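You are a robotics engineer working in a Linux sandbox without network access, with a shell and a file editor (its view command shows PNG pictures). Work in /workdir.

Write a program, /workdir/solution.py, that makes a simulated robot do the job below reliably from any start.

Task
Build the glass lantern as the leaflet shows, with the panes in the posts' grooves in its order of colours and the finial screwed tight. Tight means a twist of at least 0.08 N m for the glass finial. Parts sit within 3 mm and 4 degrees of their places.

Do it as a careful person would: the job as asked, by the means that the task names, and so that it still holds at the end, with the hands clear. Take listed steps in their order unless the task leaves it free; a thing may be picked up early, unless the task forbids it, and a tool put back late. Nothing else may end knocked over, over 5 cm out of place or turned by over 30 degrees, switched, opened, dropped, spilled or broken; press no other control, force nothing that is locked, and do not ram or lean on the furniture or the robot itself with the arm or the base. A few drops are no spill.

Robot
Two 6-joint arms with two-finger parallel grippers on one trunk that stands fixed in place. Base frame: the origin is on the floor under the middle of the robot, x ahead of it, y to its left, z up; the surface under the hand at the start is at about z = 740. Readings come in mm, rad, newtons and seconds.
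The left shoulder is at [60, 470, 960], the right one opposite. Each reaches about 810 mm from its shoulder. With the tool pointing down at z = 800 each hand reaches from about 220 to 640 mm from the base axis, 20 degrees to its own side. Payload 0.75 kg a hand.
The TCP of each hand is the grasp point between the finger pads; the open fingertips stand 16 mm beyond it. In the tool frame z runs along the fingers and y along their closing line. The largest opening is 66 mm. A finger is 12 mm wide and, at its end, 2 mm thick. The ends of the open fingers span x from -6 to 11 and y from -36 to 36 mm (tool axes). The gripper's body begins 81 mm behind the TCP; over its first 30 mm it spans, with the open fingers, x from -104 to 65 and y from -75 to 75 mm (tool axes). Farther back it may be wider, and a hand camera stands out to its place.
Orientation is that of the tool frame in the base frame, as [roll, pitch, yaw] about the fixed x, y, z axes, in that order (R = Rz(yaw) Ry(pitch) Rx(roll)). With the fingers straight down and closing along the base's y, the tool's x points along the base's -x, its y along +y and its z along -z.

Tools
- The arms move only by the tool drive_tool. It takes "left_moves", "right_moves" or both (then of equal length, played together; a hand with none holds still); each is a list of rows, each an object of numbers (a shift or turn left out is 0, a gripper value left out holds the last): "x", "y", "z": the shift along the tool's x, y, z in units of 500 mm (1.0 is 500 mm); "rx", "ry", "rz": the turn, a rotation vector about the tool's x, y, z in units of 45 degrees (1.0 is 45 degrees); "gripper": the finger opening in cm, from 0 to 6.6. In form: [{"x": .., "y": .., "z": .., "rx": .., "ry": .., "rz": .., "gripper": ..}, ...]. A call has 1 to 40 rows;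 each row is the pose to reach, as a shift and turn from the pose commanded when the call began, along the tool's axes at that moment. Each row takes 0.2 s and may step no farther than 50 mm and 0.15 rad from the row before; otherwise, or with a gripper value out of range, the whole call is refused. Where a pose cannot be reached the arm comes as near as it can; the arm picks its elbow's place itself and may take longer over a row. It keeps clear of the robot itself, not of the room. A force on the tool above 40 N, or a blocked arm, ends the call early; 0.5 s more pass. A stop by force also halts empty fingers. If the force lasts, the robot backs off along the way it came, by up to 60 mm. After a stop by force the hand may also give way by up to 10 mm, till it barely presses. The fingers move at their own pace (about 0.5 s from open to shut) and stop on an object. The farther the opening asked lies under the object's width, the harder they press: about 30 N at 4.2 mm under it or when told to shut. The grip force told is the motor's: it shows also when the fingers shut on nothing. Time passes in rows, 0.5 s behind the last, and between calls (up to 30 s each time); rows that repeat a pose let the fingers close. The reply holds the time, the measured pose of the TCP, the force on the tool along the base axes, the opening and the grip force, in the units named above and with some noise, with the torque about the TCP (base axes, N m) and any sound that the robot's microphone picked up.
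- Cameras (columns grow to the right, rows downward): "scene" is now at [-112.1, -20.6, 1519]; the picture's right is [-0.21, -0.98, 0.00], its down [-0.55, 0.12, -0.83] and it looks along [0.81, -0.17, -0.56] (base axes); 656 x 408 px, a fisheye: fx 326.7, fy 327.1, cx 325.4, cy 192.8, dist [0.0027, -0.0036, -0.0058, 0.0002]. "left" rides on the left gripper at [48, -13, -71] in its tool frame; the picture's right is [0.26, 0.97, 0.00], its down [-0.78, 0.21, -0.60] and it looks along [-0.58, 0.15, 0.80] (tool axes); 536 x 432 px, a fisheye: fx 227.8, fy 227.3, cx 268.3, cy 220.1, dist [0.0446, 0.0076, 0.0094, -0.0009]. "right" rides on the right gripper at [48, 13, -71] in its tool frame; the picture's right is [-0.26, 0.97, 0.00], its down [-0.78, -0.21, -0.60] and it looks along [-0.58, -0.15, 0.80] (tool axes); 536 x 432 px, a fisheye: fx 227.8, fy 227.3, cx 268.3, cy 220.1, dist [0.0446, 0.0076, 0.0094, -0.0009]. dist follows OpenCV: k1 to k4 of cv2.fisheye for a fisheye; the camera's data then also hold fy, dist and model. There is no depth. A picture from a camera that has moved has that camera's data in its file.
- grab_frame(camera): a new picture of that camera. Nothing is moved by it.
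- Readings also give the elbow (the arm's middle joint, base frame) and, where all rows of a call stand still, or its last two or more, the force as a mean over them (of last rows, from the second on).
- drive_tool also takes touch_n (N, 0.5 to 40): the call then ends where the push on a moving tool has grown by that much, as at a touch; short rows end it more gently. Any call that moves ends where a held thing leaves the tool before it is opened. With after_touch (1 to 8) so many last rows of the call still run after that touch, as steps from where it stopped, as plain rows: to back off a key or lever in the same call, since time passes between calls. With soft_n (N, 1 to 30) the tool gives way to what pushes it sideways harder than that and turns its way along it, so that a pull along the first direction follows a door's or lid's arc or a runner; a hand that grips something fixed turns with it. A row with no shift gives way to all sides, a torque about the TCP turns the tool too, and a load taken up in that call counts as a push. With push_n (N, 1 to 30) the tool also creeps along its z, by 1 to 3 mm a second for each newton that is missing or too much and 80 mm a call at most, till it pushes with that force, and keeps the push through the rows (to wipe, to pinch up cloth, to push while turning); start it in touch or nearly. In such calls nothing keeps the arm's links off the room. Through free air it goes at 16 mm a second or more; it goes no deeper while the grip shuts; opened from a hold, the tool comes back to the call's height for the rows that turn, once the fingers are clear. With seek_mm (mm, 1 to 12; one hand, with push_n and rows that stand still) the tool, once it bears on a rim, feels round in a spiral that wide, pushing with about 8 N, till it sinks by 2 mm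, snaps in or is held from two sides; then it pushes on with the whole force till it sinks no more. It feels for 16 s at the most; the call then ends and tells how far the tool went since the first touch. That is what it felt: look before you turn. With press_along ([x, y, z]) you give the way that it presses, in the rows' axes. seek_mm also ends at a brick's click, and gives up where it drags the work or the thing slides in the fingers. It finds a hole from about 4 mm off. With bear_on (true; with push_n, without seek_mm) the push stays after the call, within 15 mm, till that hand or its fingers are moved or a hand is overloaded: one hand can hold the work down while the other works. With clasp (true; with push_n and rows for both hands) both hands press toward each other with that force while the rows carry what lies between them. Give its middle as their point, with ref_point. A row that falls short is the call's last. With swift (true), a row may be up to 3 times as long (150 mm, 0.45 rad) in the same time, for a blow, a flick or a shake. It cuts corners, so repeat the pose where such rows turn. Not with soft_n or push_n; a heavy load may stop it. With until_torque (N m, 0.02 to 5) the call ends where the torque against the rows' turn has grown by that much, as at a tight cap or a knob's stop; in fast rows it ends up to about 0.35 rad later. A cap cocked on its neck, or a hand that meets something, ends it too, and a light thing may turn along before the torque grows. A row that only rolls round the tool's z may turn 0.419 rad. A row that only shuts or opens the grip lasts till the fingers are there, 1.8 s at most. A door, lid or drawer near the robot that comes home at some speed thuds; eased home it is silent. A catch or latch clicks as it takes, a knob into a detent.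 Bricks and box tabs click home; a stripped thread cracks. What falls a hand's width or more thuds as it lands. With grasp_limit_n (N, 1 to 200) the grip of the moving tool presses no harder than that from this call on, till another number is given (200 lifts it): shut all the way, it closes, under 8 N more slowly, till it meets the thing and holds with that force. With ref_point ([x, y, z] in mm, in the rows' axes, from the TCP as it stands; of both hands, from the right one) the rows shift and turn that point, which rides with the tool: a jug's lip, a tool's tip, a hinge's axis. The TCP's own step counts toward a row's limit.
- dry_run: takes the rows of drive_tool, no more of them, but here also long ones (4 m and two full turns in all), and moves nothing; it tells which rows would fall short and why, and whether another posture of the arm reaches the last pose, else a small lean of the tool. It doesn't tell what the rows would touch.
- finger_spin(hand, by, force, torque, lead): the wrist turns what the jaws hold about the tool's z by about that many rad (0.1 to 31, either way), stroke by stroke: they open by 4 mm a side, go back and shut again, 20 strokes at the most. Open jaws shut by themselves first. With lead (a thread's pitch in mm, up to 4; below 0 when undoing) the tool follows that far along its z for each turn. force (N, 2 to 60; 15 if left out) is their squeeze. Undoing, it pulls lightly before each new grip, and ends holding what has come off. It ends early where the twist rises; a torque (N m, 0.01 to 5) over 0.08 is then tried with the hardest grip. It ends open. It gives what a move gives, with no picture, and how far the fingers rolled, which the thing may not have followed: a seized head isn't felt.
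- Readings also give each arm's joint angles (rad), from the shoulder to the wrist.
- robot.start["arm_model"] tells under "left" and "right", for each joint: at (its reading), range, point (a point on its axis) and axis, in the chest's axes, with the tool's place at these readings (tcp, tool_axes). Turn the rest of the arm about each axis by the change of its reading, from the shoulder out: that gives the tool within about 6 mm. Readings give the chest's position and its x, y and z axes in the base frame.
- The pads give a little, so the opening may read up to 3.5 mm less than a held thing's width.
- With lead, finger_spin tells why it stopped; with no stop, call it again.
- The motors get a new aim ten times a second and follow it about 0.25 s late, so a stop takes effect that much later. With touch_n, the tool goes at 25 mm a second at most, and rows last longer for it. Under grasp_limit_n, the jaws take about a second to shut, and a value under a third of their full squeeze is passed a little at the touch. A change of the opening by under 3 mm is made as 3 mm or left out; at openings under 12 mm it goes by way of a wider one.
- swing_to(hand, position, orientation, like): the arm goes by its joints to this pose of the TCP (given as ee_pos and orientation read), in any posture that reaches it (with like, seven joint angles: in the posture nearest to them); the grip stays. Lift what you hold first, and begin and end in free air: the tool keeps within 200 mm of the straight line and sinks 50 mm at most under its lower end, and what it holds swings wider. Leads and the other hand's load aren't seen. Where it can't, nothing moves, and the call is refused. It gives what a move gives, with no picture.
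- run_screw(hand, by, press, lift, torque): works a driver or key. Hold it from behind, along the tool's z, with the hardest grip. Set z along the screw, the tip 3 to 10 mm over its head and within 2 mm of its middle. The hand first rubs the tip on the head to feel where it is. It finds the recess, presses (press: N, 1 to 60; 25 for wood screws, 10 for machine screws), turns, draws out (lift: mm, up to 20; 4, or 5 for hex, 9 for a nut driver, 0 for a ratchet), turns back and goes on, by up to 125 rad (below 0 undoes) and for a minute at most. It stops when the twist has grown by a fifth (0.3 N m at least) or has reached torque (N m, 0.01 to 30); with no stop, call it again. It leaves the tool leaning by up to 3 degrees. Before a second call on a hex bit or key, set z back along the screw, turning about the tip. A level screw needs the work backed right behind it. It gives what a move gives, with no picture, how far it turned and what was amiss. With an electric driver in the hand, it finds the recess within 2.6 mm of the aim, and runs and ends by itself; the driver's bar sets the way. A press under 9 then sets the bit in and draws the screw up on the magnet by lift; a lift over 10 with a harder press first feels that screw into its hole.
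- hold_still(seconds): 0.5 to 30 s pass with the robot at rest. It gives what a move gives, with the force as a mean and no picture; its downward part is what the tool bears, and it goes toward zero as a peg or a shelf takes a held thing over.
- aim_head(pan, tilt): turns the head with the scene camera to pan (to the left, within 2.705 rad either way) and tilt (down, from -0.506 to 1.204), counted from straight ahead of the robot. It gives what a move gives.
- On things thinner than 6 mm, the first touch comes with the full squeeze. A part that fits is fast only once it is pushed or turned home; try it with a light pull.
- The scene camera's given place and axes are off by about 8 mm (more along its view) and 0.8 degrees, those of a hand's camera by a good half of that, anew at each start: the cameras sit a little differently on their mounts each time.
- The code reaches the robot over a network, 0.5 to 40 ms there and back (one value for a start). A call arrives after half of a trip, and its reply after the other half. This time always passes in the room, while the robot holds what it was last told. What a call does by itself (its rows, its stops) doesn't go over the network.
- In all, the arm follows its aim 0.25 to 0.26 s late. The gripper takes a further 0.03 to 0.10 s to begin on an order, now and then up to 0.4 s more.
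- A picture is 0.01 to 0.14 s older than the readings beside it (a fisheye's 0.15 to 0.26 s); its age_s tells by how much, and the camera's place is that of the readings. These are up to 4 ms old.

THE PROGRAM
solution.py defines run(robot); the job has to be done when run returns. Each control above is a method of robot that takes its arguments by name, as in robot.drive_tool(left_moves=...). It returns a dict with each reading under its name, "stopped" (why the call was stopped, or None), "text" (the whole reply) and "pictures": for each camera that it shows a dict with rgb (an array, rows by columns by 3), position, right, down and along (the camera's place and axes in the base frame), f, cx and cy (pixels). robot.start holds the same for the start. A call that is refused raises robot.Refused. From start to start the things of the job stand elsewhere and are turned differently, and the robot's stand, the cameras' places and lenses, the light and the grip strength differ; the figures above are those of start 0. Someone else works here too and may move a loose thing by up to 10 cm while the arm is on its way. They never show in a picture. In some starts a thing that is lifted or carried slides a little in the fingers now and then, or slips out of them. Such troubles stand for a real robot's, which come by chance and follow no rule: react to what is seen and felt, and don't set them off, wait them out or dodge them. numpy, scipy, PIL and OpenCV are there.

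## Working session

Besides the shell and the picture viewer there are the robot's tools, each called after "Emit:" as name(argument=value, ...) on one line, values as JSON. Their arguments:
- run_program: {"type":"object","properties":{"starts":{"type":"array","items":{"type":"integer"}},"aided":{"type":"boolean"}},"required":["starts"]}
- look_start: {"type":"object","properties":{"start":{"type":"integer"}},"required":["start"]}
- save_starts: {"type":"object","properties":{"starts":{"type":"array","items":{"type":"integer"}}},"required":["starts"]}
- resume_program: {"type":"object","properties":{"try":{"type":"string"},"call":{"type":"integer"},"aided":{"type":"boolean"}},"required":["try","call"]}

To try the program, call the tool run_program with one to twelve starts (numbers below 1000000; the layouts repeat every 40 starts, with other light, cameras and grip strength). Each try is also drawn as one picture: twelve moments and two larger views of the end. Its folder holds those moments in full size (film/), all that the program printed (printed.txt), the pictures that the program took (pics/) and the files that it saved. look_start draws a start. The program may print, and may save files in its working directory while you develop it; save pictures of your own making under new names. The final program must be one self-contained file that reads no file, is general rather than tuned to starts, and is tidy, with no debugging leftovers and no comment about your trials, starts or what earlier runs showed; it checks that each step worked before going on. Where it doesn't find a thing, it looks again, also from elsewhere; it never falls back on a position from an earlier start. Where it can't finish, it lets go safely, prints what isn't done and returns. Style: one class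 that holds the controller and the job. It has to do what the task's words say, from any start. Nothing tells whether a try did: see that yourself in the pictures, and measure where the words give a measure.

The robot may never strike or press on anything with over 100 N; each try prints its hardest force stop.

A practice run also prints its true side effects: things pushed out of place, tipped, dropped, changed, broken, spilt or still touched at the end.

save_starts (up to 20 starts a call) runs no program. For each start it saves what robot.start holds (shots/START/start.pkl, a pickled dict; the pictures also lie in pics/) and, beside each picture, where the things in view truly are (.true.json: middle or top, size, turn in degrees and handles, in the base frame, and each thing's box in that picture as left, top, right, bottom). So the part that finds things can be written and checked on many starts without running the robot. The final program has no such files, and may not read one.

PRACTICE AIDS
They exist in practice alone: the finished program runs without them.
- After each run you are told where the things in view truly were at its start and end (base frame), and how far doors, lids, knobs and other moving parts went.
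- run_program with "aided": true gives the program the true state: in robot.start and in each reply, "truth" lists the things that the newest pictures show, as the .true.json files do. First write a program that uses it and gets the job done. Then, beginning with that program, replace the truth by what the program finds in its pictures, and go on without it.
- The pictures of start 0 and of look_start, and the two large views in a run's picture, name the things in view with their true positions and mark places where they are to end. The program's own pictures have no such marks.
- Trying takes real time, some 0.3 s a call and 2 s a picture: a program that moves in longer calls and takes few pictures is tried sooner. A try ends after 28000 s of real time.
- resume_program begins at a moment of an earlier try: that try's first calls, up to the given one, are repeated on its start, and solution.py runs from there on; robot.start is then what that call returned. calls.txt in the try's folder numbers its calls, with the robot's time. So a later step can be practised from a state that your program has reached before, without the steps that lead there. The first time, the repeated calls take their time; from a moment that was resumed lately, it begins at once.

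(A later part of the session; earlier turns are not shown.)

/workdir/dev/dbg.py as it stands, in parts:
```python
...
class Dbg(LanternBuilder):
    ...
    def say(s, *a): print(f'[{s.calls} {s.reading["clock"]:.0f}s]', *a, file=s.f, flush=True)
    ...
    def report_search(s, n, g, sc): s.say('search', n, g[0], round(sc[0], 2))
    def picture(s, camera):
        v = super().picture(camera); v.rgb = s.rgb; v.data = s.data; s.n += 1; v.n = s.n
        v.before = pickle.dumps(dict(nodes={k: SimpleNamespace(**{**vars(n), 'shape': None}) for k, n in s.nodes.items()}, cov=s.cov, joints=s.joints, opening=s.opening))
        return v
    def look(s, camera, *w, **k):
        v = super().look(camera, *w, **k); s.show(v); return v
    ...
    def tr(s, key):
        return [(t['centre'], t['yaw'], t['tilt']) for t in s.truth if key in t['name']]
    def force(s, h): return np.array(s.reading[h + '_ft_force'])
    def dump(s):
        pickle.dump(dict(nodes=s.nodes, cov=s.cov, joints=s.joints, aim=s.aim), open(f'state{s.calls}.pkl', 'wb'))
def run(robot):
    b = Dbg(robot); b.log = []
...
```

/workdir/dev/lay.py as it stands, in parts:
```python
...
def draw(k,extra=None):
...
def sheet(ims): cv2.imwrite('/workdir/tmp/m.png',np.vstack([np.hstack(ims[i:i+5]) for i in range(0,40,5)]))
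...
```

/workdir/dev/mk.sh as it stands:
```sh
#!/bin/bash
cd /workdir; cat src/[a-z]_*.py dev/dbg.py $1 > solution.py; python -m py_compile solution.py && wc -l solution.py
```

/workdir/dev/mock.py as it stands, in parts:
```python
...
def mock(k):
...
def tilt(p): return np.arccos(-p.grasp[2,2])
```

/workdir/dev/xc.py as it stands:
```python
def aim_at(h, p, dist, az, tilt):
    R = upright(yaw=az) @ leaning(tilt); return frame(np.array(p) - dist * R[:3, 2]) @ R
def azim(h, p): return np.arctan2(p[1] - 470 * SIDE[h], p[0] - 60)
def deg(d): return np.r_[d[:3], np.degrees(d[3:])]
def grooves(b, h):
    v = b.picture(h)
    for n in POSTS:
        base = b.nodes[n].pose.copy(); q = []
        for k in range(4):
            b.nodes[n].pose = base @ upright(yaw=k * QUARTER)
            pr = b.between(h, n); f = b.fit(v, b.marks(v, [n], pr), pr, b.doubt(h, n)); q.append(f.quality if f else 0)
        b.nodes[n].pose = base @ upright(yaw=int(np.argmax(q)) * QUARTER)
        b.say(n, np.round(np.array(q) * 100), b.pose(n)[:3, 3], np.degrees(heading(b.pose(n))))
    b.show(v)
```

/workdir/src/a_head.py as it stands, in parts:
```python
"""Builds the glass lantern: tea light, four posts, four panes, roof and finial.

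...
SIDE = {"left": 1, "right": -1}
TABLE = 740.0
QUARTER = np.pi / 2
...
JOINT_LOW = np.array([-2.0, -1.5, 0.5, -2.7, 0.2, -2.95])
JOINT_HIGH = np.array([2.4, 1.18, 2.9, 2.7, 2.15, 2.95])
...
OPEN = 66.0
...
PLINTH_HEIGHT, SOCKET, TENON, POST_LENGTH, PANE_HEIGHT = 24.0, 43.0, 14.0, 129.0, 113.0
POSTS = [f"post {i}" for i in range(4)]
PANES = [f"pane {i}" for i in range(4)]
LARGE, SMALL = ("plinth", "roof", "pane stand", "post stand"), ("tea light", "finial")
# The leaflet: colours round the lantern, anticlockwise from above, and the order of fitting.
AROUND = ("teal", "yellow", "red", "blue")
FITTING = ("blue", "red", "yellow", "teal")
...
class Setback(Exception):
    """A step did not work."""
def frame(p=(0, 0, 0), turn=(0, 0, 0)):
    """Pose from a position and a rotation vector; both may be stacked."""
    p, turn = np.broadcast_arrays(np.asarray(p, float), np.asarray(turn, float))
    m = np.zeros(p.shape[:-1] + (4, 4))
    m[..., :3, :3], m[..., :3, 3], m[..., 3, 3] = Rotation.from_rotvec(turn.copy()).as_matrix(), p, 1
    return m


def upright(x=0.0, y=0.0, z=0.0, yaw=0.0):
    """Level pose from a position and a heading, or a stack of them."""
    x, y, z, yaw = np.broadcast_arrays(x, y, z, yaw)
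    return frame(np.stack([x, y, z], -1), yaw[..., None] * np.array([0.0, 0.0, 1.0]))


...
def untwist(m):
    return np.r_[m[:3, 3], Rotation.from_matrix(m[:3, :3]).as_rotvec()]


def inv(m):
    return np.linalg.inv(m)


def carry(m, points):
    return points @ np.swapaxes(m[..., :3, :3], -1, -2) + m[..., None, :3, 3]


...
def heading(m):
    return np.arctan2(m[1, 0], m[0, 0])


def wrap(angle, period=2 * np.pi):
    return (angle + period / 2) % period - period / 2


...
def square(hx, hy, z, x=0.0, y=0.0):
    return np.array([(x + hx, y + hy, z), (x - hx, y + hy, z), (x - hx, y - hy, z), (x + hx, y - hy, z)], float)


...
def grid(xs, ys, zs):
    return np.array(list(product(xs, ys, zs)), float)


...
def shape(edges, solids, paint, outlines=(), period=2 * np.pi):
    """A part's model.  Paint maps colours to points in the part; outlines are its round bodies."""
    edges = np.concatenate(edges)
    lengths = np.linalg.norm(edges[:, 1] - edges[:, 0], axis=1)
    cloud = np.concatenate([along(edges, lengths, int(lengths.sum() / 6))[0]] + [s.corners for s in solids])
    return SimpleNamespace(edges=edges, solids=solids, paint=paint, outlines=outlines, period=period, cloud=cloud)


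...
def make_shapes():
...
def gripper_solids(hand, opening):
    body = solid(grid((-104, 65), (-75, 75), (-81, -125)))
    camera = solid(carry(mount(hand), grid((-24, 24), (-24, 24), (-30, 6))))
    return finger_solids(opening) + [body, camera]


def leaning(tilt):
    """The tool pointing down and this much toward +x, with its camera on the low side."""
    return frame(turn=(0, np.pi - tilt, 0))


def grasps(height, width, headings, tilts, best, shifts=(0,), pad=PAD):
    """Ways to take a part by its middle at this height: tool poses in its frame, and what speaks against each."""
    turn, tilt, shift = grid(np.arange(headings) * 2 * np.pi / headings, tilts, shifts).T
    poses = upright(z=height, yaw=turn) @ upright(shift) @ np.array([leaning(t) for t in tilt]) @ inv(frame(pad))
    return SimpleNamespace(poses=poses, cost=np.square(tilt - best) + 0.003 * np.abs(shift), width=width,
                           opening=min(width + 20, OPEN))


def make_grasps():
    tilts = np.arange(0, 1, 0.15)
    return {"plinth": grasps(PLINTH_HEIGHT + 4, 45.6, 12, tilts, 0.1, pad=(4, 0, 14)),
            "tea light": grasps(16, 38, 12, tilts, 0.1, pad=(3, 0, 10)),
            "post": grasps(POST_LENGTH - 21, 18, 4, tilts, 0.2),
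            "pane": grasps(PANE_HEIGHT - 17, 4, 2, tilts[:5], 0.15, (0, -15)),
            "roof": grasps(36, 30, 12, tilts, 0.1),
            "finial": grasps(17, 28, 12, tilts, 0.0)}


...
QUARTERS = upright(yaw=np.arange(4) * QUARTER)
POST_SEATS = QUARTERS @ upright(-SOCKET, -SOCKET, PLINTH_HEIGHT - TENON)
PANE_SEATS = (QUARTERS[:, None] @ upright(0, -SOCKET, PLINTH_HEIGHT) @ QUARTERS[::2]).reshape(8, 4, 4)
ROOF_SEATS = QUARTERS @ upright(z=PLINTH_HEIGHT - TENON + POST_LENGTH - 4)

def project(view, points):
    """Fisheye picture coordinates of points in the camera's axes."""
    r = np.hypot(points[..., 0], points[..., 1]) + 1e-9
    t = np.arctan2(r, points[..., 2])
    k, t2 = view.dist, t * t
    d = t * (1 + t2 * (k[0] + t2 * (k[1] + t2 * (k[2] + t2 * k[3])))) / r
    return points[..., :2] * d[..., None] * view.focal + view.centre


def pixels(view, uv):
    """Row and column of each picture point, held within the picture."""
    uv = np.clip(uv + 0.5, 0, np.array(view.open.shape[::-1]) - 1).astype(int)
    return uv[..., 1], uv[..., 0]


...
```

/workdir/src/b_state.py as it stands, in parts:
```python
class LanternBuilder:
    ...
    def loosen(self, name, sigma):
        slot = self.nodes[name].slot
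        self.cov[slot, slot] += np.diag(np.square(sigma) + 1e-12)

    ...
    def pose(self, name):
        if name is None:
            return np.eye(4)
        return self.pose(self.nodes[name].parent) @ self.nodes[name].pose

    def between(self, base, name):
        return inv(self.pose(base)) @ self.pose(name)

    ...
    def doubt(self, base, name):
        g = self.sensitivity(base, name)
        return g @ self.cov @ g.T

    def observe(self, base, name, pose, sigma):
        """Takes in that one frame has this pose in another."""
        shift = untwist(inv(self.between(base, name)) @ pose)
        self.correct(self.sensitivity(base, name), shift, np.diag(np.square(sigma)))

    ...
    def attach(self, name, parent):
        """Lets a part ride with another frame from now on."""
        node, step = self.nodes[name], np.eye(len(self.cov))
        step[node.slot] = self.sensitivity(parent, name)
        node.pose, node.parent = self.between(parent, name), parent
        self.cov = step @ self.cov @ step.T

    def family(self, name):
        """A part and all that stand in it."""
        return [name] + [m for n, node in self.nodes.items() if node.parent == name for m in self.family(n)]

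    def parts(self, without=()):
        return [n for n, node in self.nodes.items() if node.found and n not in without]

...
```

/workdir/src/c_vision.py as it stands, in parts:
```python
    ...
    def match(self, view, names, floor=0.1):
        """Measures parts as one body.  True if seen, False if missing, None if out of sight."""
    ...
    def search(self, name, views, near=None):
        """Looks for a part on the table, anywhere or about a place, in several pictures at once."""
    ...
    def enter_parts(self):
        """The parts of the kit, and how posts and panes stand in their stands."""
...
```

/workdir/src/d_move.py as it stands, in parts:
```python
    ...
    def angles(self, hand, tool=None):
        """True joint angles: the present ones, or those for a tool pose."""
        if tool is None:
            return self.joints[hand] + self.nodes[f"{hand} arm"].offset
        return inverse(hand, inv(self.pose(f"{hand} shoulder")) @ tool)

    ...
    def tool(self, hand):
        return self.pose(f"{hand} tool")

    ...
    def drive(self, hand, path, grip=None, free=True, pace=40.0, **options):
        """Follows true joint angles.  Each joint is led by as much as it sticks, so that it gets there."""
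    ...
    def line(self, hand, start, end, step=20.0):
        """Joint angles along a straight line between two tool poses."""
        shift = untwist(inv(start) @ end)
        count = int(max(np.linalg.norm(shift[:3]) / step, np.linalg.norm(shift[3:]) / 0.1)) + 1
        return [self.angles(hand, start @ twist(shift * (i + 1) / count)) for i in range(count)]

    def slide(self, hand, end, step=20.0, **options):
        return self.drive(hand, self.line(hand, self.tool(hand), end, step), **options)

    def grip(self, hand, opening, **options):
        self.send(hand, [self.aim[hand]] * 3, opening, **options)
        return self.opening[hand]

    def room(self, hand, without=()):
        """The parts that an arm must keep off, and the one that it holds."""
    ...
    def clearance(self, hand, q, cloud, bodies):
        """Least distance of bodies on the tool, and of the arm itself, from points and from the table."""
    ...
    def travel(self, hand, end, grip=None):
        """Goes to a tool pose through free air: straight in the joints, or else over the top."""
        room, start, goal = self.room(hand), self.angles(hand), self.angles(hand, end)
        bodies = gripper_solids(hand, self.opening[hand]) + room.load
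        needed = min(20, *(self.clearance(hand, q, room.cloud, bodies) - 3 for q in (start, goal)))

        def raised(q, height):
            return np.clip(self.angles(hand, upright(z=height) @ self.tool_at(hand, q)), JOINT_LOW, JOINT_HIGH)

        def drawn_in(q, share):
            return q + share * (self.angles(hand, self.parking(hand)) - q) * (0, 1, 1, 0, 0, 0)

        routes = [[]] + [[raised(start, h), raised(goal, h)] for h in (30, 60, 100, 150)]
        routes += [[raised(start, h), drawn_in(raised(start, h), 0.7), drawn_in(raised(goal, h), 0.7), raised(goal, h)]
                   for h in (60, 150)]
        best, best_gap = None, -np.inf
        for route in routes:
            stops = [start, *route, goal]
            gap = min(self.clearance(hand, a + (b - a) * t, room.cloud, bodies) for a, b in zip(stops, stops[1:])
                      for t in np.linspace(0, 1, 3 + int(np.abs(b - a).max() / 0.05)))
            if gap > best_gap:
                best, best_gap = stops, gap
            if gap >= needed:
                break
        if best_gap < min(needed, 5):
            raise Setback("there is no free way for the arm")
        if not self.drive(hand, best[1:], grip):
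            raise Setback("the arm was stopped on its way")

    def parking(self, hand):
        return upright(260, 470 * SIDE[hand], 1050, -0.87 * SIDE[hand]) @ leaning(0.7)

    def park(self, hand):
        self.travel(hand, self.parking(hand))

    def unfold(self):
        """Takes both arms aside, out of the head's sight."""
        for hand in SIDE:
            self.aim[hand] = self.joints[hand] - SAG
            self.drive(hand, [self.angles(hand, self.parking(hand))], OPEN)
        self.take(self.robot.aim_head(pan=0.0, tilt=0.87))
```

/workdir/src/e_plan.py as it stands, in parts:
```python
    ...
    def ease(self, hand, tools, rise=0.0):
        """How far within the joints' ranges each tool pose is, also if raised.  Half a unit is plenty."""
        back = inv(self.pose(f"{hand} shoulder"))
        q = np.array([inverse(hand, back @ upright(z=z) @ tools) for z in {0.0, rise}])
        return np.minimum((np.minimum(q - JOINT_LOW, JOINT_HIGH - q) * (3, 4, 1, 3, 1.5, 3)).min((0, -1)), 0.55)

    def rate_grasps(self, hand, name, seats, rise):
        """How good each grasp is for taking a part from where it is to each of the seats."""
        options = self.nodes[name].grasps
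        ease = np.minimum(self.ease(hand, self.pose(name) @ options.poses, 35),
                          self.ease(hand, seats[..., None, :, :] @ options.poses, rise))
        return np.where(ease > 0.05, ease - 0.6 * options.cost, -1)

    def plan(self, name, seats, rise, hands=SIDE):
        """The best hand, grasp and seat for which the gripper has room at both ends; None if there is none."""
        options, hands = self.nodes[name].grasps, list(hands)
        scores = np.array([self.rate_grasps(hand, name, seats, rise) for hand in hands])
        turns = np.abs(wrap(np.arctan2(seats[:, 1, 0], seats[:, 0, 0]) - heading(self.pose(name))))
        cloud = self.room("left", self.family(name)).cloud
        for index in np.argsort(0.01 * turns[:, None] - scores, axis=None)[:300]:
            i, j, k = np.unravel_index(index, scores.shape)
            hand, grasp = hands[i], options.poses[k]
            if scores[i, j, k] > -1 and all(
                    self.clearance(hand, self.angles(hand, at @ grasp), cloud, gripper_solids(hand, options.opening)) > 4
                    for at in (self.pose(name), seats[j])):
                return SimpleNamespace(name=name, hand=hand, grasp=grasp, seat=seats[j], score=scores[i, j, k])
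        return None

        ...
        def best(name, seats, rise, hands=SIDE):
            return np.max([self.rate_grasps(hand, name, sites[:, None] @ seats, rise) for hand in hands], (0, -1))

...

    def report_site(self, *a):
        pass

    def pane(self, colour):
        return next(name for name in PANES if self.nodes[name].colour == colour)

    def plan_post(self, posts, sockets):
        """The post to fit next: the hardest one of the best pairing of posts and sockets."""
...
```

```bash
cd /workdir; python - <<'E'
s=open('src/e_plan.py').read()
a=s.index('    def plan(self'); b=s.index('    def report_site')
s=s[:a]+'''    def plan(self, name, seats, rise, bonus=0.0, steep=False):
        """The best hand, grasp and seat for which the gripper has room at both ends; None if there is none."""
        options, hands = self.nodes[name].grasps, list(SIDE)
        scores = np.array([self.rate_grasps(hand, name, seats, rise) for hand in hands])
        if steep:
            scores[..., options.cost > 0] = -1
        turns = np.abs(wrap(np.arctan2(seats[:, 1, 0], seats[:, 0, 0]) - heading(self.pose(name))))
        merit = np.where(scores > -1, scores + (bonus - 0.01 * turns)[:, None], -np.inf)
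        cloud = self.room("left", self.family(name)).cloud
        for index in np.argsort(-merit, axis=None)[:min(300, np.sum(scores > -1))]:
            i, j, k = np.unravel_index(index, scores.shape)
            hand, grasp = hands[i], options.poses[k]
            if all(self.clearance(hand, self.angles(hand, at @ grasp), cloud, gripper_solids(hand, options.opening)) > 4
                   for at in (self.pose(name), seats[j])):
                return SimpleNamespace(name=name, hand=hand, grasp=grasp, seat=seats[j], score=scores[i, j, k])
        return None

    def gaps(self, name, places, others):
        """How far a part in each of these places would be from the others."""
        cloud = np.concatenate([carry(self.pose(n), self.nodes[n].shape.cloud[::2]) for n in others])
        half = np.abs(self.nodes[name].shape.cloud[:, :2]).max(0)
        return np.array([(np.abs((cloud - m[:3, 3]) @ m[:3, :2]) - half).max(1).min() for m in places])

    def on_table(self, name, places):
        corners = carry(places, square(*np.abs(self.nodes[name].shape.cloud[:, :2]).max(0), 0))
        return (corners[..., 0] > np.polyval(self.front, corners[..., 1])).all(1)

    def plan_site(self):
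        """Where the plinth should stand for both arms to build on it; None if it may stay."""
        x, y, yaw = grid(np.arange(290, 420, 12), np.arange(-120, 80, 12), np.arange(9) * QUARTER / 9).T
        sites = upright(x, y, TABLE, yaw)
        fixed = self.gaps("plinth", sites, self.family("post stand") + self.family("pane stand"))
        sites = np.r_[[self.pose("plinth")], sites[self.on_table("plinth", sites) & (fixed > 15)]]

        def loss(name, seats, rise, hand):
            return np.square(0.55 - self.rate_grasps(hand, name, sites[:, None] @ seats, rise).max(-1))

        posts = [loss(name, POST_SEATS, 35, "left") for name in POSTS]
        panes = [loss(self.pane(c), PANE_SEATS, 125, "right").reshape(-1, 4, 2).min(2) for c in AROUND]
        total = np.min([sum(posts[i][:, k] for i, k in enumerate(order)) for order in permutations(range(4))], 0)
        total += np.min([sum(panes[i][:, (i + k) % 4] for i in range(4)) for k in range(4)], 0)
        total += np.minimum(*(loss("roof", ROOF_SEATS, 25, hand).min(1) for hand in SIDE))
        total += 3 * np.square(0.55 - np.maximum(*(self.ease(hand, sites @ upright(z=205) @ leaning(0)) for hand in SIDE)))
        total[1:] += 0.1 + 0.08 * sum(self.gaps("plinth", sites[1:], [name]) < 15 for name in LOOSE)
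        self.report_site(sites, total)
        return sites[total.argmin()] if total.argmin() else None

    def plan_aside(self, name, site, seats):
        """Takes a loose part to a free place, off the plinth's site, from where it can well be fitted."""
        x, y, yaw = grid(np.arange(280, 600, 25), np.arange(-400, 401, 25), np.arange(4) * QUARTER).T
        places = upright(x, y, TABLE, yaw)
        half = np.abs(self.nodes[name].shape.cloud[:, :2]).max()
        gaps = np.minimum(self.gaps(name, places, self.parts([name])), np.hypot(x - site[0, 3], y - site[1, 3]) - 85 - half)
        keep = self.on_table(name, upright(-15) @ places) & (gaps > 15)
        steep = self.nodes[name].grasps.poses[self.nodes[name].grasps.cost < 0.02]
        use = np.max([np.minimum(self.ease(hand, places[keep, None] @ steep).max(1),
                                 self.ease(hand, site @ seats[:, None] @ steep).max()) for hand in SIDE], 0)
        return self.plan(name, places[keep], 30, 2 * use + 0.005 * np.minimum(gaps[keep], 50))

'''+s[b:]
open('src/e_plan.py','w').write(s)
s=open('src/a_head.py').read()
s=s.replace('''# The leaflet: colours''','''LOOSE = ("roof", "tea light", "finial")
# The leaflet: colours''')
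s=s.replace('''- 4)


def project''','''- 4)
LIGHT_SEATS = upright(z=PLINTH_HEIGHT, yaw=np.arange(12) * np.pi / 6)
FINIAL_SEATS = LIGHT_SEATS @ upright(z=ROOF_SEATS[0, 2, 3] + 42.7 - PLINTH_HEIGHT)
SEATS = {"roof": ROOF_SEATS, "tea light": LIGHT_SEATS, "finial": FINIAL_SEATS}


def project''')
open('src/a_head.py','w').write(s)
E
cat > dev/p3.py <<'E'
from mock import *
import lay
ims=[]
def D(p): return f'{p.hand[0]}{tilt(p)*10:.0f}:{p.score*100:.0f} ' if p else 'NONE '
for k in map(int,sys.argv[1:]) if sys.argv[1:] else range(40):
    b=mock(k); t0=time.time(); S=b.plan_site(); o=f'{k:2d} '
    if S is not None:
        for n in LOOSE:
            if b.gaps('plinth',[S],[n])[0]<15:
                p=b.plan_aside(n,S,SEATS[n]); o+=n[:3]+'>'+D(p)
                if p: b.nodes[n].pose=p.seat
        p=b.plan('plinth',S@QUARTERS,30); o+='pl>'+D(p)
        if p: b.nodes['plinth'].pose=p.seat
    S=b.pose('plinth'); o+=f'{S[0,3]:.0f},{S[1,3]:.0f},{np.degrees(heading(S))%90:.0f} | '; ims.append(lay.draw(k,(*S[:2,3],heading(S))))
    def loose(n,rise):
        o=''
        for i in range(3):
            p=b.plan(n,S@SEATS[n],rise,steep=n=='finial')
            if p and p.score>.15: break
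            p=b.plan_aside(n,S,SEATS[n]); o+='>'+D(p)
            if p: b.nodes[n].pose=p.seat
        if p: b.nodes[n].parent='plinth'; b.nodes[n].pose=inv(S)@p.seat
        return o+D(p)+'| '
    o+=loose('tea light',30)
    posts,sockets=list(POSTS),[0,1,2,3]
    while posts:
        p=b.plan_post(posts,sockets); o+=D(p)
        if not p: break
        b.nodes[p.name].parent='plinth'; b.nodes[p.name].pose=inv(S)@p.seat; posts.remove(p.name); sockets.remove(int(np.round(heading(inv(S)@p.seat)/QUARTER))%4)
    o+='| '; best=None
    for k0 in range(4):
        ps=[b.plan(b.pane(c),S@PANE_SEATS.reshape(4,2,4,4)[(AROUND.index(c)+k0)%4],125) for c in FITTING]
        l=sum((.55-(p.score if p else -1))**2 for p in ps)
        if best is None or l<best[0]: best=l,ps
    o+=''.join(D(p) for p in best[1])+'| '
    for n in PANES: b.nodes[n].found=False
    print(o+loose('roof',25)+loose('finial',15)+f'{time.time()-t0:.0f}s')
if len(ims)==40: lay.sheet(ims)
E
cd dev; python p3.py
```

```text
 0 tea>r2:55 pl>l5:48 338,-36,20 | r2:55 | l5:48 l5:51 l2:55 l2:55 | r2:55 r2:55 r3:54 r5:50 | l3:53 | >NONE >NONE >NONE NONE | 4s
 1 pl>l2:55 338,48,20 | l2:55 | l2:55 l2:55 l2:55 l2:55 | r5:50 r6:25 l3:17 r3:51 | l2:55 | >l5:36 l0:55 | 0s
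 2 377,79,60 | l3:53 | l2:55 l2:55 l2:55 l2:55 | r6:38 NONE NONE NONE | l2:55 | >r8:-12 l0:55 | 2s
 3 pl>l2:55 314,-48,90 | r2:55 | l6:45 l5:51 l3:54 l2:55 | r3:53 r2:55 r2:55 r2:55 | l3:53 | >r5:33 r0:55 | 1s
 4 fin>r0:55 pl>l5:38 326,-24,10 | r2:55 | l5:51 l3:54 l2:55 l2:55 | r5:50 r3:51 r2:55 r2:55 | l3:53 | r0:53 | 1s
 5 pl>l3:53 314,-24,0 | r2:55 | l3:50 l5:51 l2:55 l2:55 | r3:54 r2:55 r3:54 r5:42 | l3:53 | r0:55 | 1s
 6 roo>l2:55 fin>l3:50 pl>l5:48 326,12,10 | r5:41 | l3:54 l2:55 l2:55 l2:55 | r6:37 r5:47 r2:55 r2:54 | l2:55 | l0:45 | 1s
 7 pl>l2:55 314,-48,90 | l5:48 | l8:37 l5:40 l3:54 l2:55 | r2:55 r2:55 r2:55 r3:51 | l3:51 | r0:55 | 1s
 8 pl>l2:55 314,-36,90 | l2:55 | l6:45 l3:54 l2:55 l2:55 | r2:54 r2:55 r2:55 r5:49 | l3:53 | >r6:29 r0:55 | 1s
 9 pl>l2:55 314,-48,90 | >NONE >NONE >NONE NONE | l6:44 l5:50 l3:54 l2:55 | r2:55 r2:55 r2:55 r5:42 | l3:53 | r0:55 | 3s
10 tea>r2:55 pl>r5:48 314,-60,90 | r2:55 | l6:42 l5:51 l3:54 l2:55 | r2:55 r2:55 r3:54 r2:55 | l5:47 | >NONE >NONE >NONE NONE | 3s
11 pl>l3:53 338,72,80 | l2:55 | l3:54 l2:55 l2:55 l2:55 | r6:40 NONE r5:47 NONE | l8:20 | >r8:21 >NONE >NONE NONE | 3s
12 pl>l3:53 326,12,10 | r3:53 | l5:51 l3:54 l2:55 l2:55 | r2:54 r6:37 r5:47 r2:55 | l2:55 | >r5:38 r0:25 | 1s
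13 pl>l2:55 314,-12,90 | r0:54 | l3:40 l5:51 l2:55 l6:44 | r3:54 r2:55 r2:55 r5:35 | l2:55 | r0:50 | 2s
14 pl>l2:55 326,12,10 | >NONE >NONE >NONE NONE | l5:51 l3:54 l2:55 l2:55 | r5:47 r2:55 r3:54 r5:29 | l2:55 | >NONE >NONE >NONE NONE | 4s
15 pl>l2:55 326,-24,10 | l3:53 | l5:51 l3:54 l2:55 l2:55 | r3:51 r2:55 r2:55 r5:47 | l3:52 | >r6:28 r0:53 | 1s
16 pl>l2:55 314,12,90 | >NONE >NONE >NONE NONE | l3:54 l3:54 l3:54 l3:54 | r3:50 r5:40 r3:54 r5:4 | l2:55 | >NONE >NONE >NONE NONE | 4s
17 fin>r0:55 pl>l2:55 314,-24,90 | l6:40 | l5:51 l3:54 l2:55 l2:55 | r3:54 r2:55 r3:52 r5:37 | l3:53 | r0:55 | 2s
18 pl>l3:53 314,72,0 | r3:53 | l2:55 l2:55 l2:55 l2:55 | r5:50 NONE r5:22 NONE | >l8:-1 l2:55 | >NONE >NONE >NONE NONE | 3s
19 pl>l2:55 314,-12,0 | l2:55 | l9:22 l8:37 l6:44 l6:45 | r6:39 r3:54 r2:55 r2:55 | l2:55 | >NONE >NONE >NONE NONE | 3s
20 tea>r2:55 pl>r2:55 314,-24,0 | r2:55 | l5:51 l3:54 l2:55 l2:55 | r3:54 r2:54 r3:54 r5:27 | l3:53 | >r6:30 r0:55 | 1s
21 tea>r2:55 pl>l2:55 314,-12,0 | r2:55 | l5:50 l5:51 l2:55 l2:55 | r3:54 r2:55 r3:54 r5:35 | l2:55 | r0:50 | 2s
22 pl>l2:55 314,-12,0 | r5:46 | l5:51 l3:54 l2:55 l2:55 | r2:55 r6:39 r3:54 r2:55 | l2:55 | >r3:50 r0:50 | 1s
23 pl>r2:55 314,-12,0 | >NONE >NONE >NONE NONE | l5:50 l5:51 l3:54 l3:54 | r3:54 r2:55 r2:55 r5:35 | l2:55 | r0:50 | 3s
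24 tea>r2:55 fin>r2:54 pl>l3:52 326,-24,10 | r2:55 | l5:51 l3:54 l2:55 l2:55 | r3:51 r2:55 r2:55 r5:50 | l3:53 | r0:53 | 1s
25 tea>l2:55 pl>r3:53 314,-12,90 | l2:55 | l5:50 l5:51 l2:55 l2:55 | r6:39 r3:54 r2:55 r2:55 | l2:55 | >l6:19 l0:31 | 2s
26 pl>r2:55 326,-24,80 | r0:54 | l6:45 l5:51 l3:54 l2:55 | r3:54 r5:41 r2:55 r5:13 | l3:53 | >r8:-6 r0:53 | 2s
27 fin>r0:55 pl>l2:55 314,-24,0 | l2:55 | l5:51 l3:54 l2:55 l2:55 | r3:54 r2:55 r5:50 r5:42 | l3:51 | r0:55 | 1s
28 pl>l6:40 326,-24,10 | r2:55 | l5:51 l3:54 l2:55 l2:55 | r2:55 r3:54 r5:47 r5:14 | l3:53 | >l0:55 >l0:55 >NONE NONE | 3s
29 pl>l2:55 326,24,10 | r3:53 | l5:49 l3:54 l2:55 l2:55 | r3:54 r6:25 r5:28 NONE | l2:55 | >l5:42 l0:53 | 2s
30 pl>l2:55 314,-24,0 | l5:48 | l5:42 l5:51 l2:55 l2:55 | r3:54 r2:47 r2:55 r5:42 | l3:53 | r0:55 | 1s
31 338,235,78 | l2:55 | l2:55 l2:55 l2:55 l2:55 | NONE NONE l5:50 l6:17 | l2:53 | >r2:54 l0:55 | 0s
32 pl>l2:55 326,12,10 | r0:54 | l6:44 l5:48 l5:51 l3:54 | r2:54 r6:37 r5:47 r3:54 | l2:55 | >NONE >NONE >NONE NONE | 3s
33 pl>l2:55 326,-36,80 | r2:55 | l8:37 l6:45 l5:51 l3:53 | r2:55 r5:50 r3:54 r5:8 | l3:53 | >r5:34 r0:55 | 2s
34 pl>l2:55 326,-12,10 | l5:29 | l5:51 l5:51 l2:55 l2:55 | r2:55 r5:47 r5:50 r2:55 | l2:53 | >NONE >NONE >NONE NONE | 2s
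35 pl>l2:55 338,36,30 | r2:54 | l3:54 l3:54 l2:55 l2:55 | r3:53 r6:28 r5:38 NONE | l2:55 | >NONE >NONE >NONE NONE | 3s
36 pl>l2:55 338,24,20 | l3:49 | l3:54 l2:55 l2:55 l2:55 | r6:40 r6:28 r3:54 r3:54 | l2:55 | >NONE >NONE >NONE NONE | 2s
37 tea>l2:53 pl>r6:21 314,-12,0 | l2:55 | l5:51 l3:54 l2:55 l2:55 | r6:39 r3:54 r2:55 r2:55 | l2:55 | r0:30 | 1s
38 pl>l2:55 326,-24,10 | r5:48 | l5:51 l3:54 l2:55 l2:55 | r2:55 r2:55 r5:50 r5:47 | l3:52 | >l0:55 >l0:55 >l0:55 l0:55 | 2s
39 pl>r2:55 314,-12,90 | r2:55 | l5:48 l9:5 l3:54 NONE | r3:54 r3:54 r2:55 r5:31 | l2:55 | >NONE >NONE >NONE NONE | 2s
```

```bash
cd /workdir; python - <<'E'
s=open('src/e_plan.py').read()
a=s.index('        cloud = self.room("left", self.family(name)).cloud\n        for index'); b=s.index('    def gaps')
s=s[:a]+'''        cloud = self.room("left", self.family(name)).cloud

        def has_room(hand, tool):
            near = cloud[np.linalg.norm(cloud - tool[:3, 3], axis=1) < 400]
            return self.clearance(hand, self.angles(hand, tool), near, gripper_solids(hand, options.opening)) > 4

        for _ in range(400):
            i, j, k = np.unravel_index(merit.argmax(), merit.shape)
            hand, grasp = hands[i], options.poses[k]
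            if merit[i, j, k] == -np.inf:
                break
            if not has_room(hand, self.pose(name) @ grasp):
                merit[i, :, k] = -np.inf
            elif has_room(hand, seats[j] @ grasp):
                return SimpleNamespace(name=name, hand=hand, grasp=grasp, seat=seats[j], score=scores[i, j, k])
            merit[i, j, k] = -np.inf
        return None

'''+s[b:]
s=s.replace("            near = cloud[np.linalg.norm(cloud - tool[:3, 3], axis=1) < 400]\n            return self.clearance(hand, self.angles(hand, tool), near,","            return self.clearance(hand, self.angles(hand, tool), cloud,")
open('src/e_plan.py','w').write(s)
s=open('src/a_head.py').read()
s=s.replace('grasps(16, 38, 12,','grasps(16, 38, 24,').replace('grasps(17, 28, 12,','grasps(17, 28, 24,')
open('src/a_head.py','w').write(s)
s=open('dev/p3.py').read()
s=s.replace("    o+=loose('tea light',30)\n","""    p=b.plan('finial',S@SEATS['finial'],15,steep=True)
    if not p or p.score<.25:
        p=b.plan_aside('finial',S,SEATS['finial']); o+='F'+D(p)
        if p: b.nodes['finial'].pose=p.seat
    o+=loose('tea light',30)
""")
open('dev/p3.py','w').write(s)
E
cd dev; python p3.py 0 6 9 10 11 14 16 18 19 23 25 26 28 32 34 35 36 38 39 2 31| cut -c1-200
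```

```text
 0 tea>r2:55 pl>l5:48 338,-36,20 | r2:55 | l5:48 l5:51 l2:55 l2:55 | r2:55 r2:55 r3:54 r5:50 | l3:53 | >l9:-41 r0:55 | 3s
 6 roo>l2:55 fin>l3:50 pl>l5:48 326,12,10 | r5:41 | l3:54 l2:55 l2:55 l2:55 | r6:37 r5:47 r2:55 r2:54 | l2:55 | l0:45 | 1s
 9 pl>l2:55 314,-48,90 | Fr5:43 >NONE >NONE >NONE NONE | l6:44 l5:50 l3:54 l2:55 | r2:55 r2:55 r2:55 r5:42 | l3:53 | r0:55 | 4s
10 tea>r2:55 pl>r5:48 314,-60,90 | r2:55 | l6:42 l5:51 l3:54 l2:55 | r2:55 r2:55 r3:54 r2:55 | l5:47 | >r6:33 r0:55 | 3s
11 pl>l3:53 338,72,80 | Fr0:55 l2:55 | l3:54 l2:55 l2:55 l2:55 | r6:40 NONE r5:47 NONE | l8:20 | >r6:28 >r6:28 >r6:28 r6:28 | 4s
14 pl>l2:55 326,12,10 | >r8:1 r2:55 | l5:51 l3:54 l2:55 l2:55 | r5:47 r2:55 r3:54 r5:29 | l2:55 | >r6:33 r0:25 | 2s
16 pl>l2:55 314,12,90 | FNONE >NONE >NONE >NONE NONE | l3:54 l3:54 l3:54 l3:54 | r3:50 r5:40 r3:54 r5:4 | l2:55 | >NONE >NONE >NONE NONE | 5s
18 pl>l3:53 314,72,0 | Fl3:50 r3:53 | l2:55 l2:55 l2:55 l2:55 | r5:50 NONE r5:22 NONE | >l8:-1 l2:55 | l0:55 | 3s
19 pl>l2:55 314,-12,0 | l2:55 | l9:22 l8:37 l6:44 l6:45 | r6:39 r3:54 r2:55 r2:55 | l2:55 | >r6:33 r0:50 | 2s
23 pl>r2:55 314,-12,0 | >r8:7 r2:55 | l5:50 l5:51 l3:54 l3:54 | r3:54 r2:55 r2:55 r5:35 | l2:55 | r0:50 | 2s
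25 tea>l2:55 pl>r3:53 314,-12,90 | Fl6:0 l2:55 | l5:50 l5:51 l2:55 l2:55 | r6:39 r3:54 r2:55 r2:55 | l2:55 | r0:50 | 2s
26 pl>r2:55 326,-24,80 | FNONE r0:54 | l6:45 l5:51 l3:54 l2:55 | r3:54 r5:41 r2:55 r5:13 | l3:53 | >r6:-3 r0:53 | 3s
28 pl>l6:40 326,-24,10 | Fl6:33 r2:55 | l5:51 l3:54 l2:55 l2:55 | r2:55 r3:54 r5:47 r5:14 | l3:53 | >r6:33 r0:53 | 3s
32 pl>l2:55 326,12,10 | r0:54 | l6:44 l5:48 l5:51 l3:54 | r2:54 r6:37 r5:47 r3:54 | l2:55 | >r8:21 r0:25 | 2s
34 pl>l2:55 326,-12,10 | l6:37 | l5:51 l5:51 l2:55 l2:55 | r2:55 r5:47 r5:50 r2:55 | l2:53 | >r6:33 r0:45 | 1s
35 pl>l2:55 338,36,30 | Fl5:34 r2:54 | l3:54 l3:54 l2:55 l2:55 | r3:53 r6:28 r5:38 NONE | l2:55 | l0:55 | 2s
36 pl>l2:55 338,24,20 | Fl3:50 l3:53 | l3:54 l2:55 l2:55 l2:55 | r6:40 r6:28 r3:54 r3:54 | l2:55 | l0:48 | 1s
38 pl>l2:55 326,-24,10 | Fl6:33 r5:48 | l5:51 l3:54 l2:55 l2:55 | r2:55 r2:55 r5:50 r5:47 | l3:52 | >r6:33 r0:53 | 1s
39 pl>r2:55 314,-12,90 | FNONE r2:55 | l5:48 l9:5 l3:54 NONE | r3:54 r3:54 r2:55 r5:31 | l2:55 | >NONE >NONE >NONE NONE | 3s
 2 377,79,60 | Fr8:-8 l3:53 | l2:55 l2:55 l2:55 l2:55 | r6:38 NONE NONE NONE | l2:55 | l0:55 | 2s
31 338,235,78 | Fr2:54 l2:55 | l2:55 l2:55 l2:55 l2:55 | NONE NONE l5:50 l6:17 | l2:53 | l0:55 | 1s
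```

```bash
cd /workdir; cat > src/f_find.py <<'E'
    # ------------------------------------------------------------------ finding

    def survey(self):
        """Finds the table's edge and all parts, and tells the panes' colours and the posts' grooves."""
        self.enter_parts()
        self.unfold()
        views = [self.picture("scene")]
        for name in LARGE:
            if self.search(name, views):
                self.match(views[0], self.family(name), 1.0)
        views += [self.look(hand) for hand in SIDE]
        for name in SMALL:
            self.search(name, views)
        self.read_front(views[0])
        self.read_colours(views + [self.inspect("right", "pane stand", 0.0)])
        self.park("right")
        votes = sum(self.read_grooves(self.inspect("left", "post stand", side)) for side in (-0.7, 0.7))
        for name, vote in zip(POSTS, votes):
            self.nodes[name].pose = self.nodes[name].pose @ QUARTERS[vote.argmax()]
        self.report_votes(votes)

    def report_votes(self, *a):
        pass

    def inspect(self, hand, name, side):
        """Looks at a stand from above its front, and from this far round to the side."""
        stand = self.pose(name)
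        yaw, tilt, distance = grid(wrap(heading(stand) - QUARTER, np.pi) + side + np.linspace(-0.4, 0.4, 5),
                                   (0.3, 0.5, 0.7), (170, 210, 250)).T
        tools = upright(*stand[:2, 3], TABLE + 60, yaw) @ leaning(tilt) @ upright(z=-distance)
        merit = self.ease(hand, tools) - 0.002 * distance - 0.3 * np.abs(yaw - yaw.mean()) - 0.1 * tilt
        self.travel(hand, tools[np.where(tools[:, 2, 3] > TABLE + 200, merit, -np.inf).argmax()], OPEN)
        return self.look(hand, *[n for n in SMALL if self.nodes[n].found])

    def read_front(self, view):
        """The table's front edge as a line x(y): the middle one of the lines through its steps from dark to bright."""
        xs, ys = np.arange(170, 310, 2.0), np.arange(-400, 401, 40.0)
        tone = view.tone[pixels(view, project(view, carry(inv(view.pose), grid(xs, ys, (TABLE,)))))].mean(1).reshape(len(xs), -1)
        edge = xs[2:-2][(tone[4:] - tone[:-4]).argmax(0)]
        slope = np.median((edge[10:] - edge[:-10]) / (ys[10:] - ys[:-10]))
        self.front = (slope, np.median(edge - slope * ys))

    def read_colours(self, views):
        votes = np.zeros((4, 4))
        for view, (i, name) in product(views, enumerate(PANES)):
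            pose = inv(view.pose) @ self.pose(name)
            at = pixels(view, project(view, carry(pose, self.marks(view, [name], pose).paint["glass"])))
            votes[i] += [view.colours[colour][at].sum() for colour in AROUND]
        best = max(permutations(range(4)), key=lambda order: votes[range(4), order].sum())
        for name, k in zip(PANES, best):
            self.nodes[name].colour = AROUND[k]
        self.report_votes(votes)

    def read_grooves(self, view, names=POSTS):
        """For each post, what speaks for its being turned on by none, one, two or three quarters."""
        votes = np.zeros((len(names), 4))
        for (i, name), k in product(enumerate(names), range(4)):
            node = self.nodes[name]
            kept, node.pose = node.pose, node.pose @ QUARTERS[k]
            prior = self.between(view.camera, name)
            marks = self.marks(view, [name], prior)
            fit = self.fit(view, marks, prior, self.doubt(view.camera, name))
            votes[i, k], node.pose = len(marks.points) * (fit.quality - 0.45) if fit else 0, kept
        return votes

    def find(self, hand, name):
        """Measures a part with the hand's camera."""
        if not self.look(hand, name).seen[name]:
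            raise Setback(f"the {name} is not seen where it should be")

E
cat > src/g_handle.py <<'E'
    # ------------------------------------------------------------------ handling

    def call_in(self, hand):
        """Makes way for a hand."""
        for other in SIDE:
            if other != hand and np.linalg.norm((self.tool(other) - self.parking(other))[:3, 3]) > 80:
                self.park(other)

    def pick(self, plan):
        """Takes a part as planned and lifts it clear."""
        hand, name, options = plan.hand, plan.name, self.nodes[plan.name].grasps

        def goal(height):
            return upright(z=height) @ self.pose(name) @ plan.grasp

        self.call_in(hand)
        self.travel(hand, goal(35) @ upright(z=-50), options.opening)
        for height in (32, 0):
            self.find(hand, name)
            self.slide(hand, goal(height), 10)
        for _ in range(3):
            self.find(hand, name)
            if np.abs((self.tool(hand) - goal(0))[:3, 3]).max() < 1.5:
                break
            self.slide(hand, goal(0))
        self.note("pick", name, untwist(inv(goal(0)) @ self.tool(hand)))
        width = self.grip(hand, 0)
        self.note("width", width, self.reading[f"{hand}_grip_force"])
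        if not options.width - 4 < width < options.width + 2:
            raise Setback(f"the fingers did not close on the {name}")
        self.attach(name, f"{hand} tool")
        self.loosen(name, (1, 1, 0.5, 0.015, 0.015, 0.02))
        self.slide(hand, upright(z=35) @ self.tool(hand), 5)
        self.check_hold(hand, name, 1.5)

    def note(self, *a):
        pass

    def check_hold(self, hand, name, play):
        """Measures a part in the hand, where it may have slid by about so much."""
        self.loosen(name, np.multiply(play, (1, 1, 1, 0.012, 0.012, 0.012)))
        self.find(hand, name)

    def steer(self, hand, name, poses, step=1.5, **options):
        """Moves the held part through these poses."""
        tools = [self.tool(hand)] + [pose @ self.between(name, f"{hand} tool") for pose in poses]
        return self.drive(hand, [q for a, b in zip(tools, tools[1:]) for q in self.line(hand, a, b, step)], **options)

    def bring(self, hand, name, pose):
        self.travel(hand, pose @ self.between(name, f"{hand} tool"))
        self.check_hold(hand, name, 0.7)

    def release(self, hand, name, parent):
        """Lets go of a part that stands on the table or the parent, and draws the hand away."""
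        self.attach(name, parent)
        self.grip(hand, self.nodes[name].grasps.opening)
        self.loosen(name, (1, 1, 1.5, 0.02, 0.02, 0.02))
        self.slide(hand, upright(z=35) @ self.tool(hand), 6)

    def shift(self, plan):
        """Moves a part to another place on the table."""
        hand, name = plan.hand, plan.name
        self.pick(plan)
        self.bring(hand, name, upright(z=25) @ plan.seat)
        self.steer(hand, name, [upright(z=4) @ plan.seat], 10)
        self.steer(hand, name, [upright(z=-3) @ plan.seat], free=False)
        self.release(hand, name, None)
        x, y, yaw = *self.pose(name)[:2, 3], heading(self.pose(name))
        self.observe(None, name, upright(x, y, TABLE, yaw), (1e3, 1e3, 0.2, 0.001, 0.001, 1e3))
        self.find(hand, name)

    def dock(self, hand, name, seat, depth, tilt, sweep, corner):
        """Sets the held part in a close fit (seat: in the plinth's frame).

        It is tipped so that one corner dips into the opening and is swept against the wall there."""
        way = np.array([np.cos(corner), np.sin(corner), 0])

        def at(aside, height, share=1.0):
            turn = share * tilt * np.cross((0, 0, 1), way)
            return self.pose("plinth") @ seat @ frame(aside * way + (0, 0, depth + height), turn)

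        def error():
            return untwist(inv(self.pose("plinth") @ seat) @ self.pose(name))

        for height in (10, 5):
            self.steer(hand, name, [at(-sweep, height)], 8)
            self.find(hand, name)
        self.note("dock", name, untwist(inv(at(-sweep, 5)) @ self.pose(name)))
        self.steer(hand, name, [at(-sweep, -2), at(0.8 * sweep, -3.5), at(0.5 * sweep, -6)], free=False)
        self.note("swept", error())
        self.loosen("plinth", (1, 1, 0, 0, 0, 0.01))
        self.check_hold(hand, name, 1.0)
        self.note("seen", error())
        if error()[2] > depth - 2:
            return False
        self.steer(hand, name, [at(0, -min(depth, 8), 0), at(0, -depth - 2, 0)], free=False)
        self.note("home", error())
        return error()[2] < 2.5

E
cat > src/h_job.py <<'E'
    # ------------------------------------------------------------------ the job

    def lay_out(self):
        site = self.plan_site()
        if site is not None:
            for name in LOOSE:
                if self.gaps("plinth", [site], [name])[0] < 15:
                    self.shift(self.plan_aside(name, site, SEATS[name]))
            self.shift(self.plan("plinth", site @ QUARTERS, 30))

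    def insert(self, plan, depth, tilt, sweep):
        hand, name = plan.hand, plan.name
        seat = inv(self.pose("plinth")) @ plan.seat
        self.pick(plan)
        self.bring(hand, name, self.pose("plinth") @ seat @ upright(z=depth + 25))
        corners = np.arange(0.5, 4) * QUARTER
        turns = tilt * np.c_[-np.sin(corners), np.cos(corners), 0 * corners]
        ease = self.ease(hand, self.pose("plinth") @ seat @ frame((0, 0, depth), turns) @ plan.grasp)
        for corner in np.tile(corners[np.argsort(-ease)[:2]], 3):
            self.note("corner", corner, heading(plan.grasp @ leaning(0)), ease * 100)
            if self.dock(hand, name, seat, depth, tilt, sweep, corner):
                break
            self.slide(hand, upright(z=12) @ self.tool(hand), 4)
            self.check_hold(hand, name, 0.7)
        else:
            raise Setback(f"the {name} does not go in")
        self.release(hand, name, "plinth")
        self.find(hand, name)
        self.note("seated", name, untwist(inv(seat) @ self.nodes[name].pose))

    def fit_light(self):
        self.insert(self.plan("tea light", self.pose("plinth") @ LIGHT_SEATS, 30), 6, 0.12, 3.0)

    def fit_post(self):
        posts = [name for name in POSTS if self.nodes[name].parent != "plinth"]
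        taken = [round(heading(self.nodes[name].pose) / QUARTER) % 4 for name in POSTS if name not in posts]
        self.insert(self.plan_post(posts, [k for k in range(4) if k not in taken]), TENON, 0.2, 4.0)

E
python - <<'E'
s=open('/workdir/src/a_head.py').read()
s=s.replace('''    return frame(turn=(0, np.pi - tilt, 0))''','''    return frame(turn=np.multiply.outer(np.pi - np.asarray(tilt), (0, 1, 0)))''')
s=s.replace("np.array([leaning(t) for t in tilt])","leaning(tilt)")
open('/workdir/src/a_head.py','w').write(s)
s=open('/workdir/src/d_move.py').read()
s=s.replace('''        room, start, goal = self.room(hand), self.angles(hand), self.angles(hand, end)
''','''        room, start = self.room(hand), self.angles(hand)
        goal = np.clip(self.angles(hand, end), JOINT_LOW, JOINT_HIGH)
''')
open('/workdir/src/d_move.py','w').write(s)
s=open('/workdir/dev/dbg.py').read()
s=s.replace('''    def picture(s, camera):''','''    def report_votes(s, v): s.say('votes', v.round().astype(int).tolist())
    def note(s, *a): s.say('NOTE', *[np.r_[x[:3], np.degrees(x[3:])] if isinstance(x, np.ndarray) and x.shape == (6,) else round(x, 2) if isinstance(x, float) else x for x in a], 'F', *[s.force(h) for h in SIDE if np.linalg.norm((s.tool(h) - s.parking(h))[:3, 3]) > 80])
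    def picture(s, camera):''')
s=s.replace('''        pickle.dump(dict(nodes=s.nodes, cov=s.cov, joints=s.joints, aim=s.aim), open(f'state{s.calls}.pkl', 'wb'))
''','''        pickle.dump({k: v for k, v in vars(s).items() if k not in ('robot', 'f', 'rgb', 'data', 'log', 'reading')}, open(f'state{s.calls}.pkl', 'wb')); s.say('DUMP', s.calls)
    def load(s, path):
        vars(s).update(pickle.load(open('/workdir/runs/' + path, 'rb')))
        s.shapes, s.grasps = make_shapes(), make_grasps()
        for n, node in s.nodes.items():
            kind = n if n in s.shapes else n.split()[0]
            node.shape, node.grasps = s.shapes.get(kind), s.grasps.get(kind)
''')
open('/workdir/dev/dbg.py','w').write(s)
E
cat > dev/x5.py <<'E'
def job(b):
    b.survey(); b.say('front', b.front, [(n, round(np.degrees(heading(b.pose(n))))) for n in POSTS], [b.nodes[n].colour for n in PANES], b.tr('corner post')); b.dump()
    b.lay_out(); b.dump()
    b.fit_light(); b.dump()
    for i in range(4): b.fit_post(); b.dump()
E
dev/mk.sh "dev/xc.py dev/x5.py"
```

```text
1236 solution.py
```

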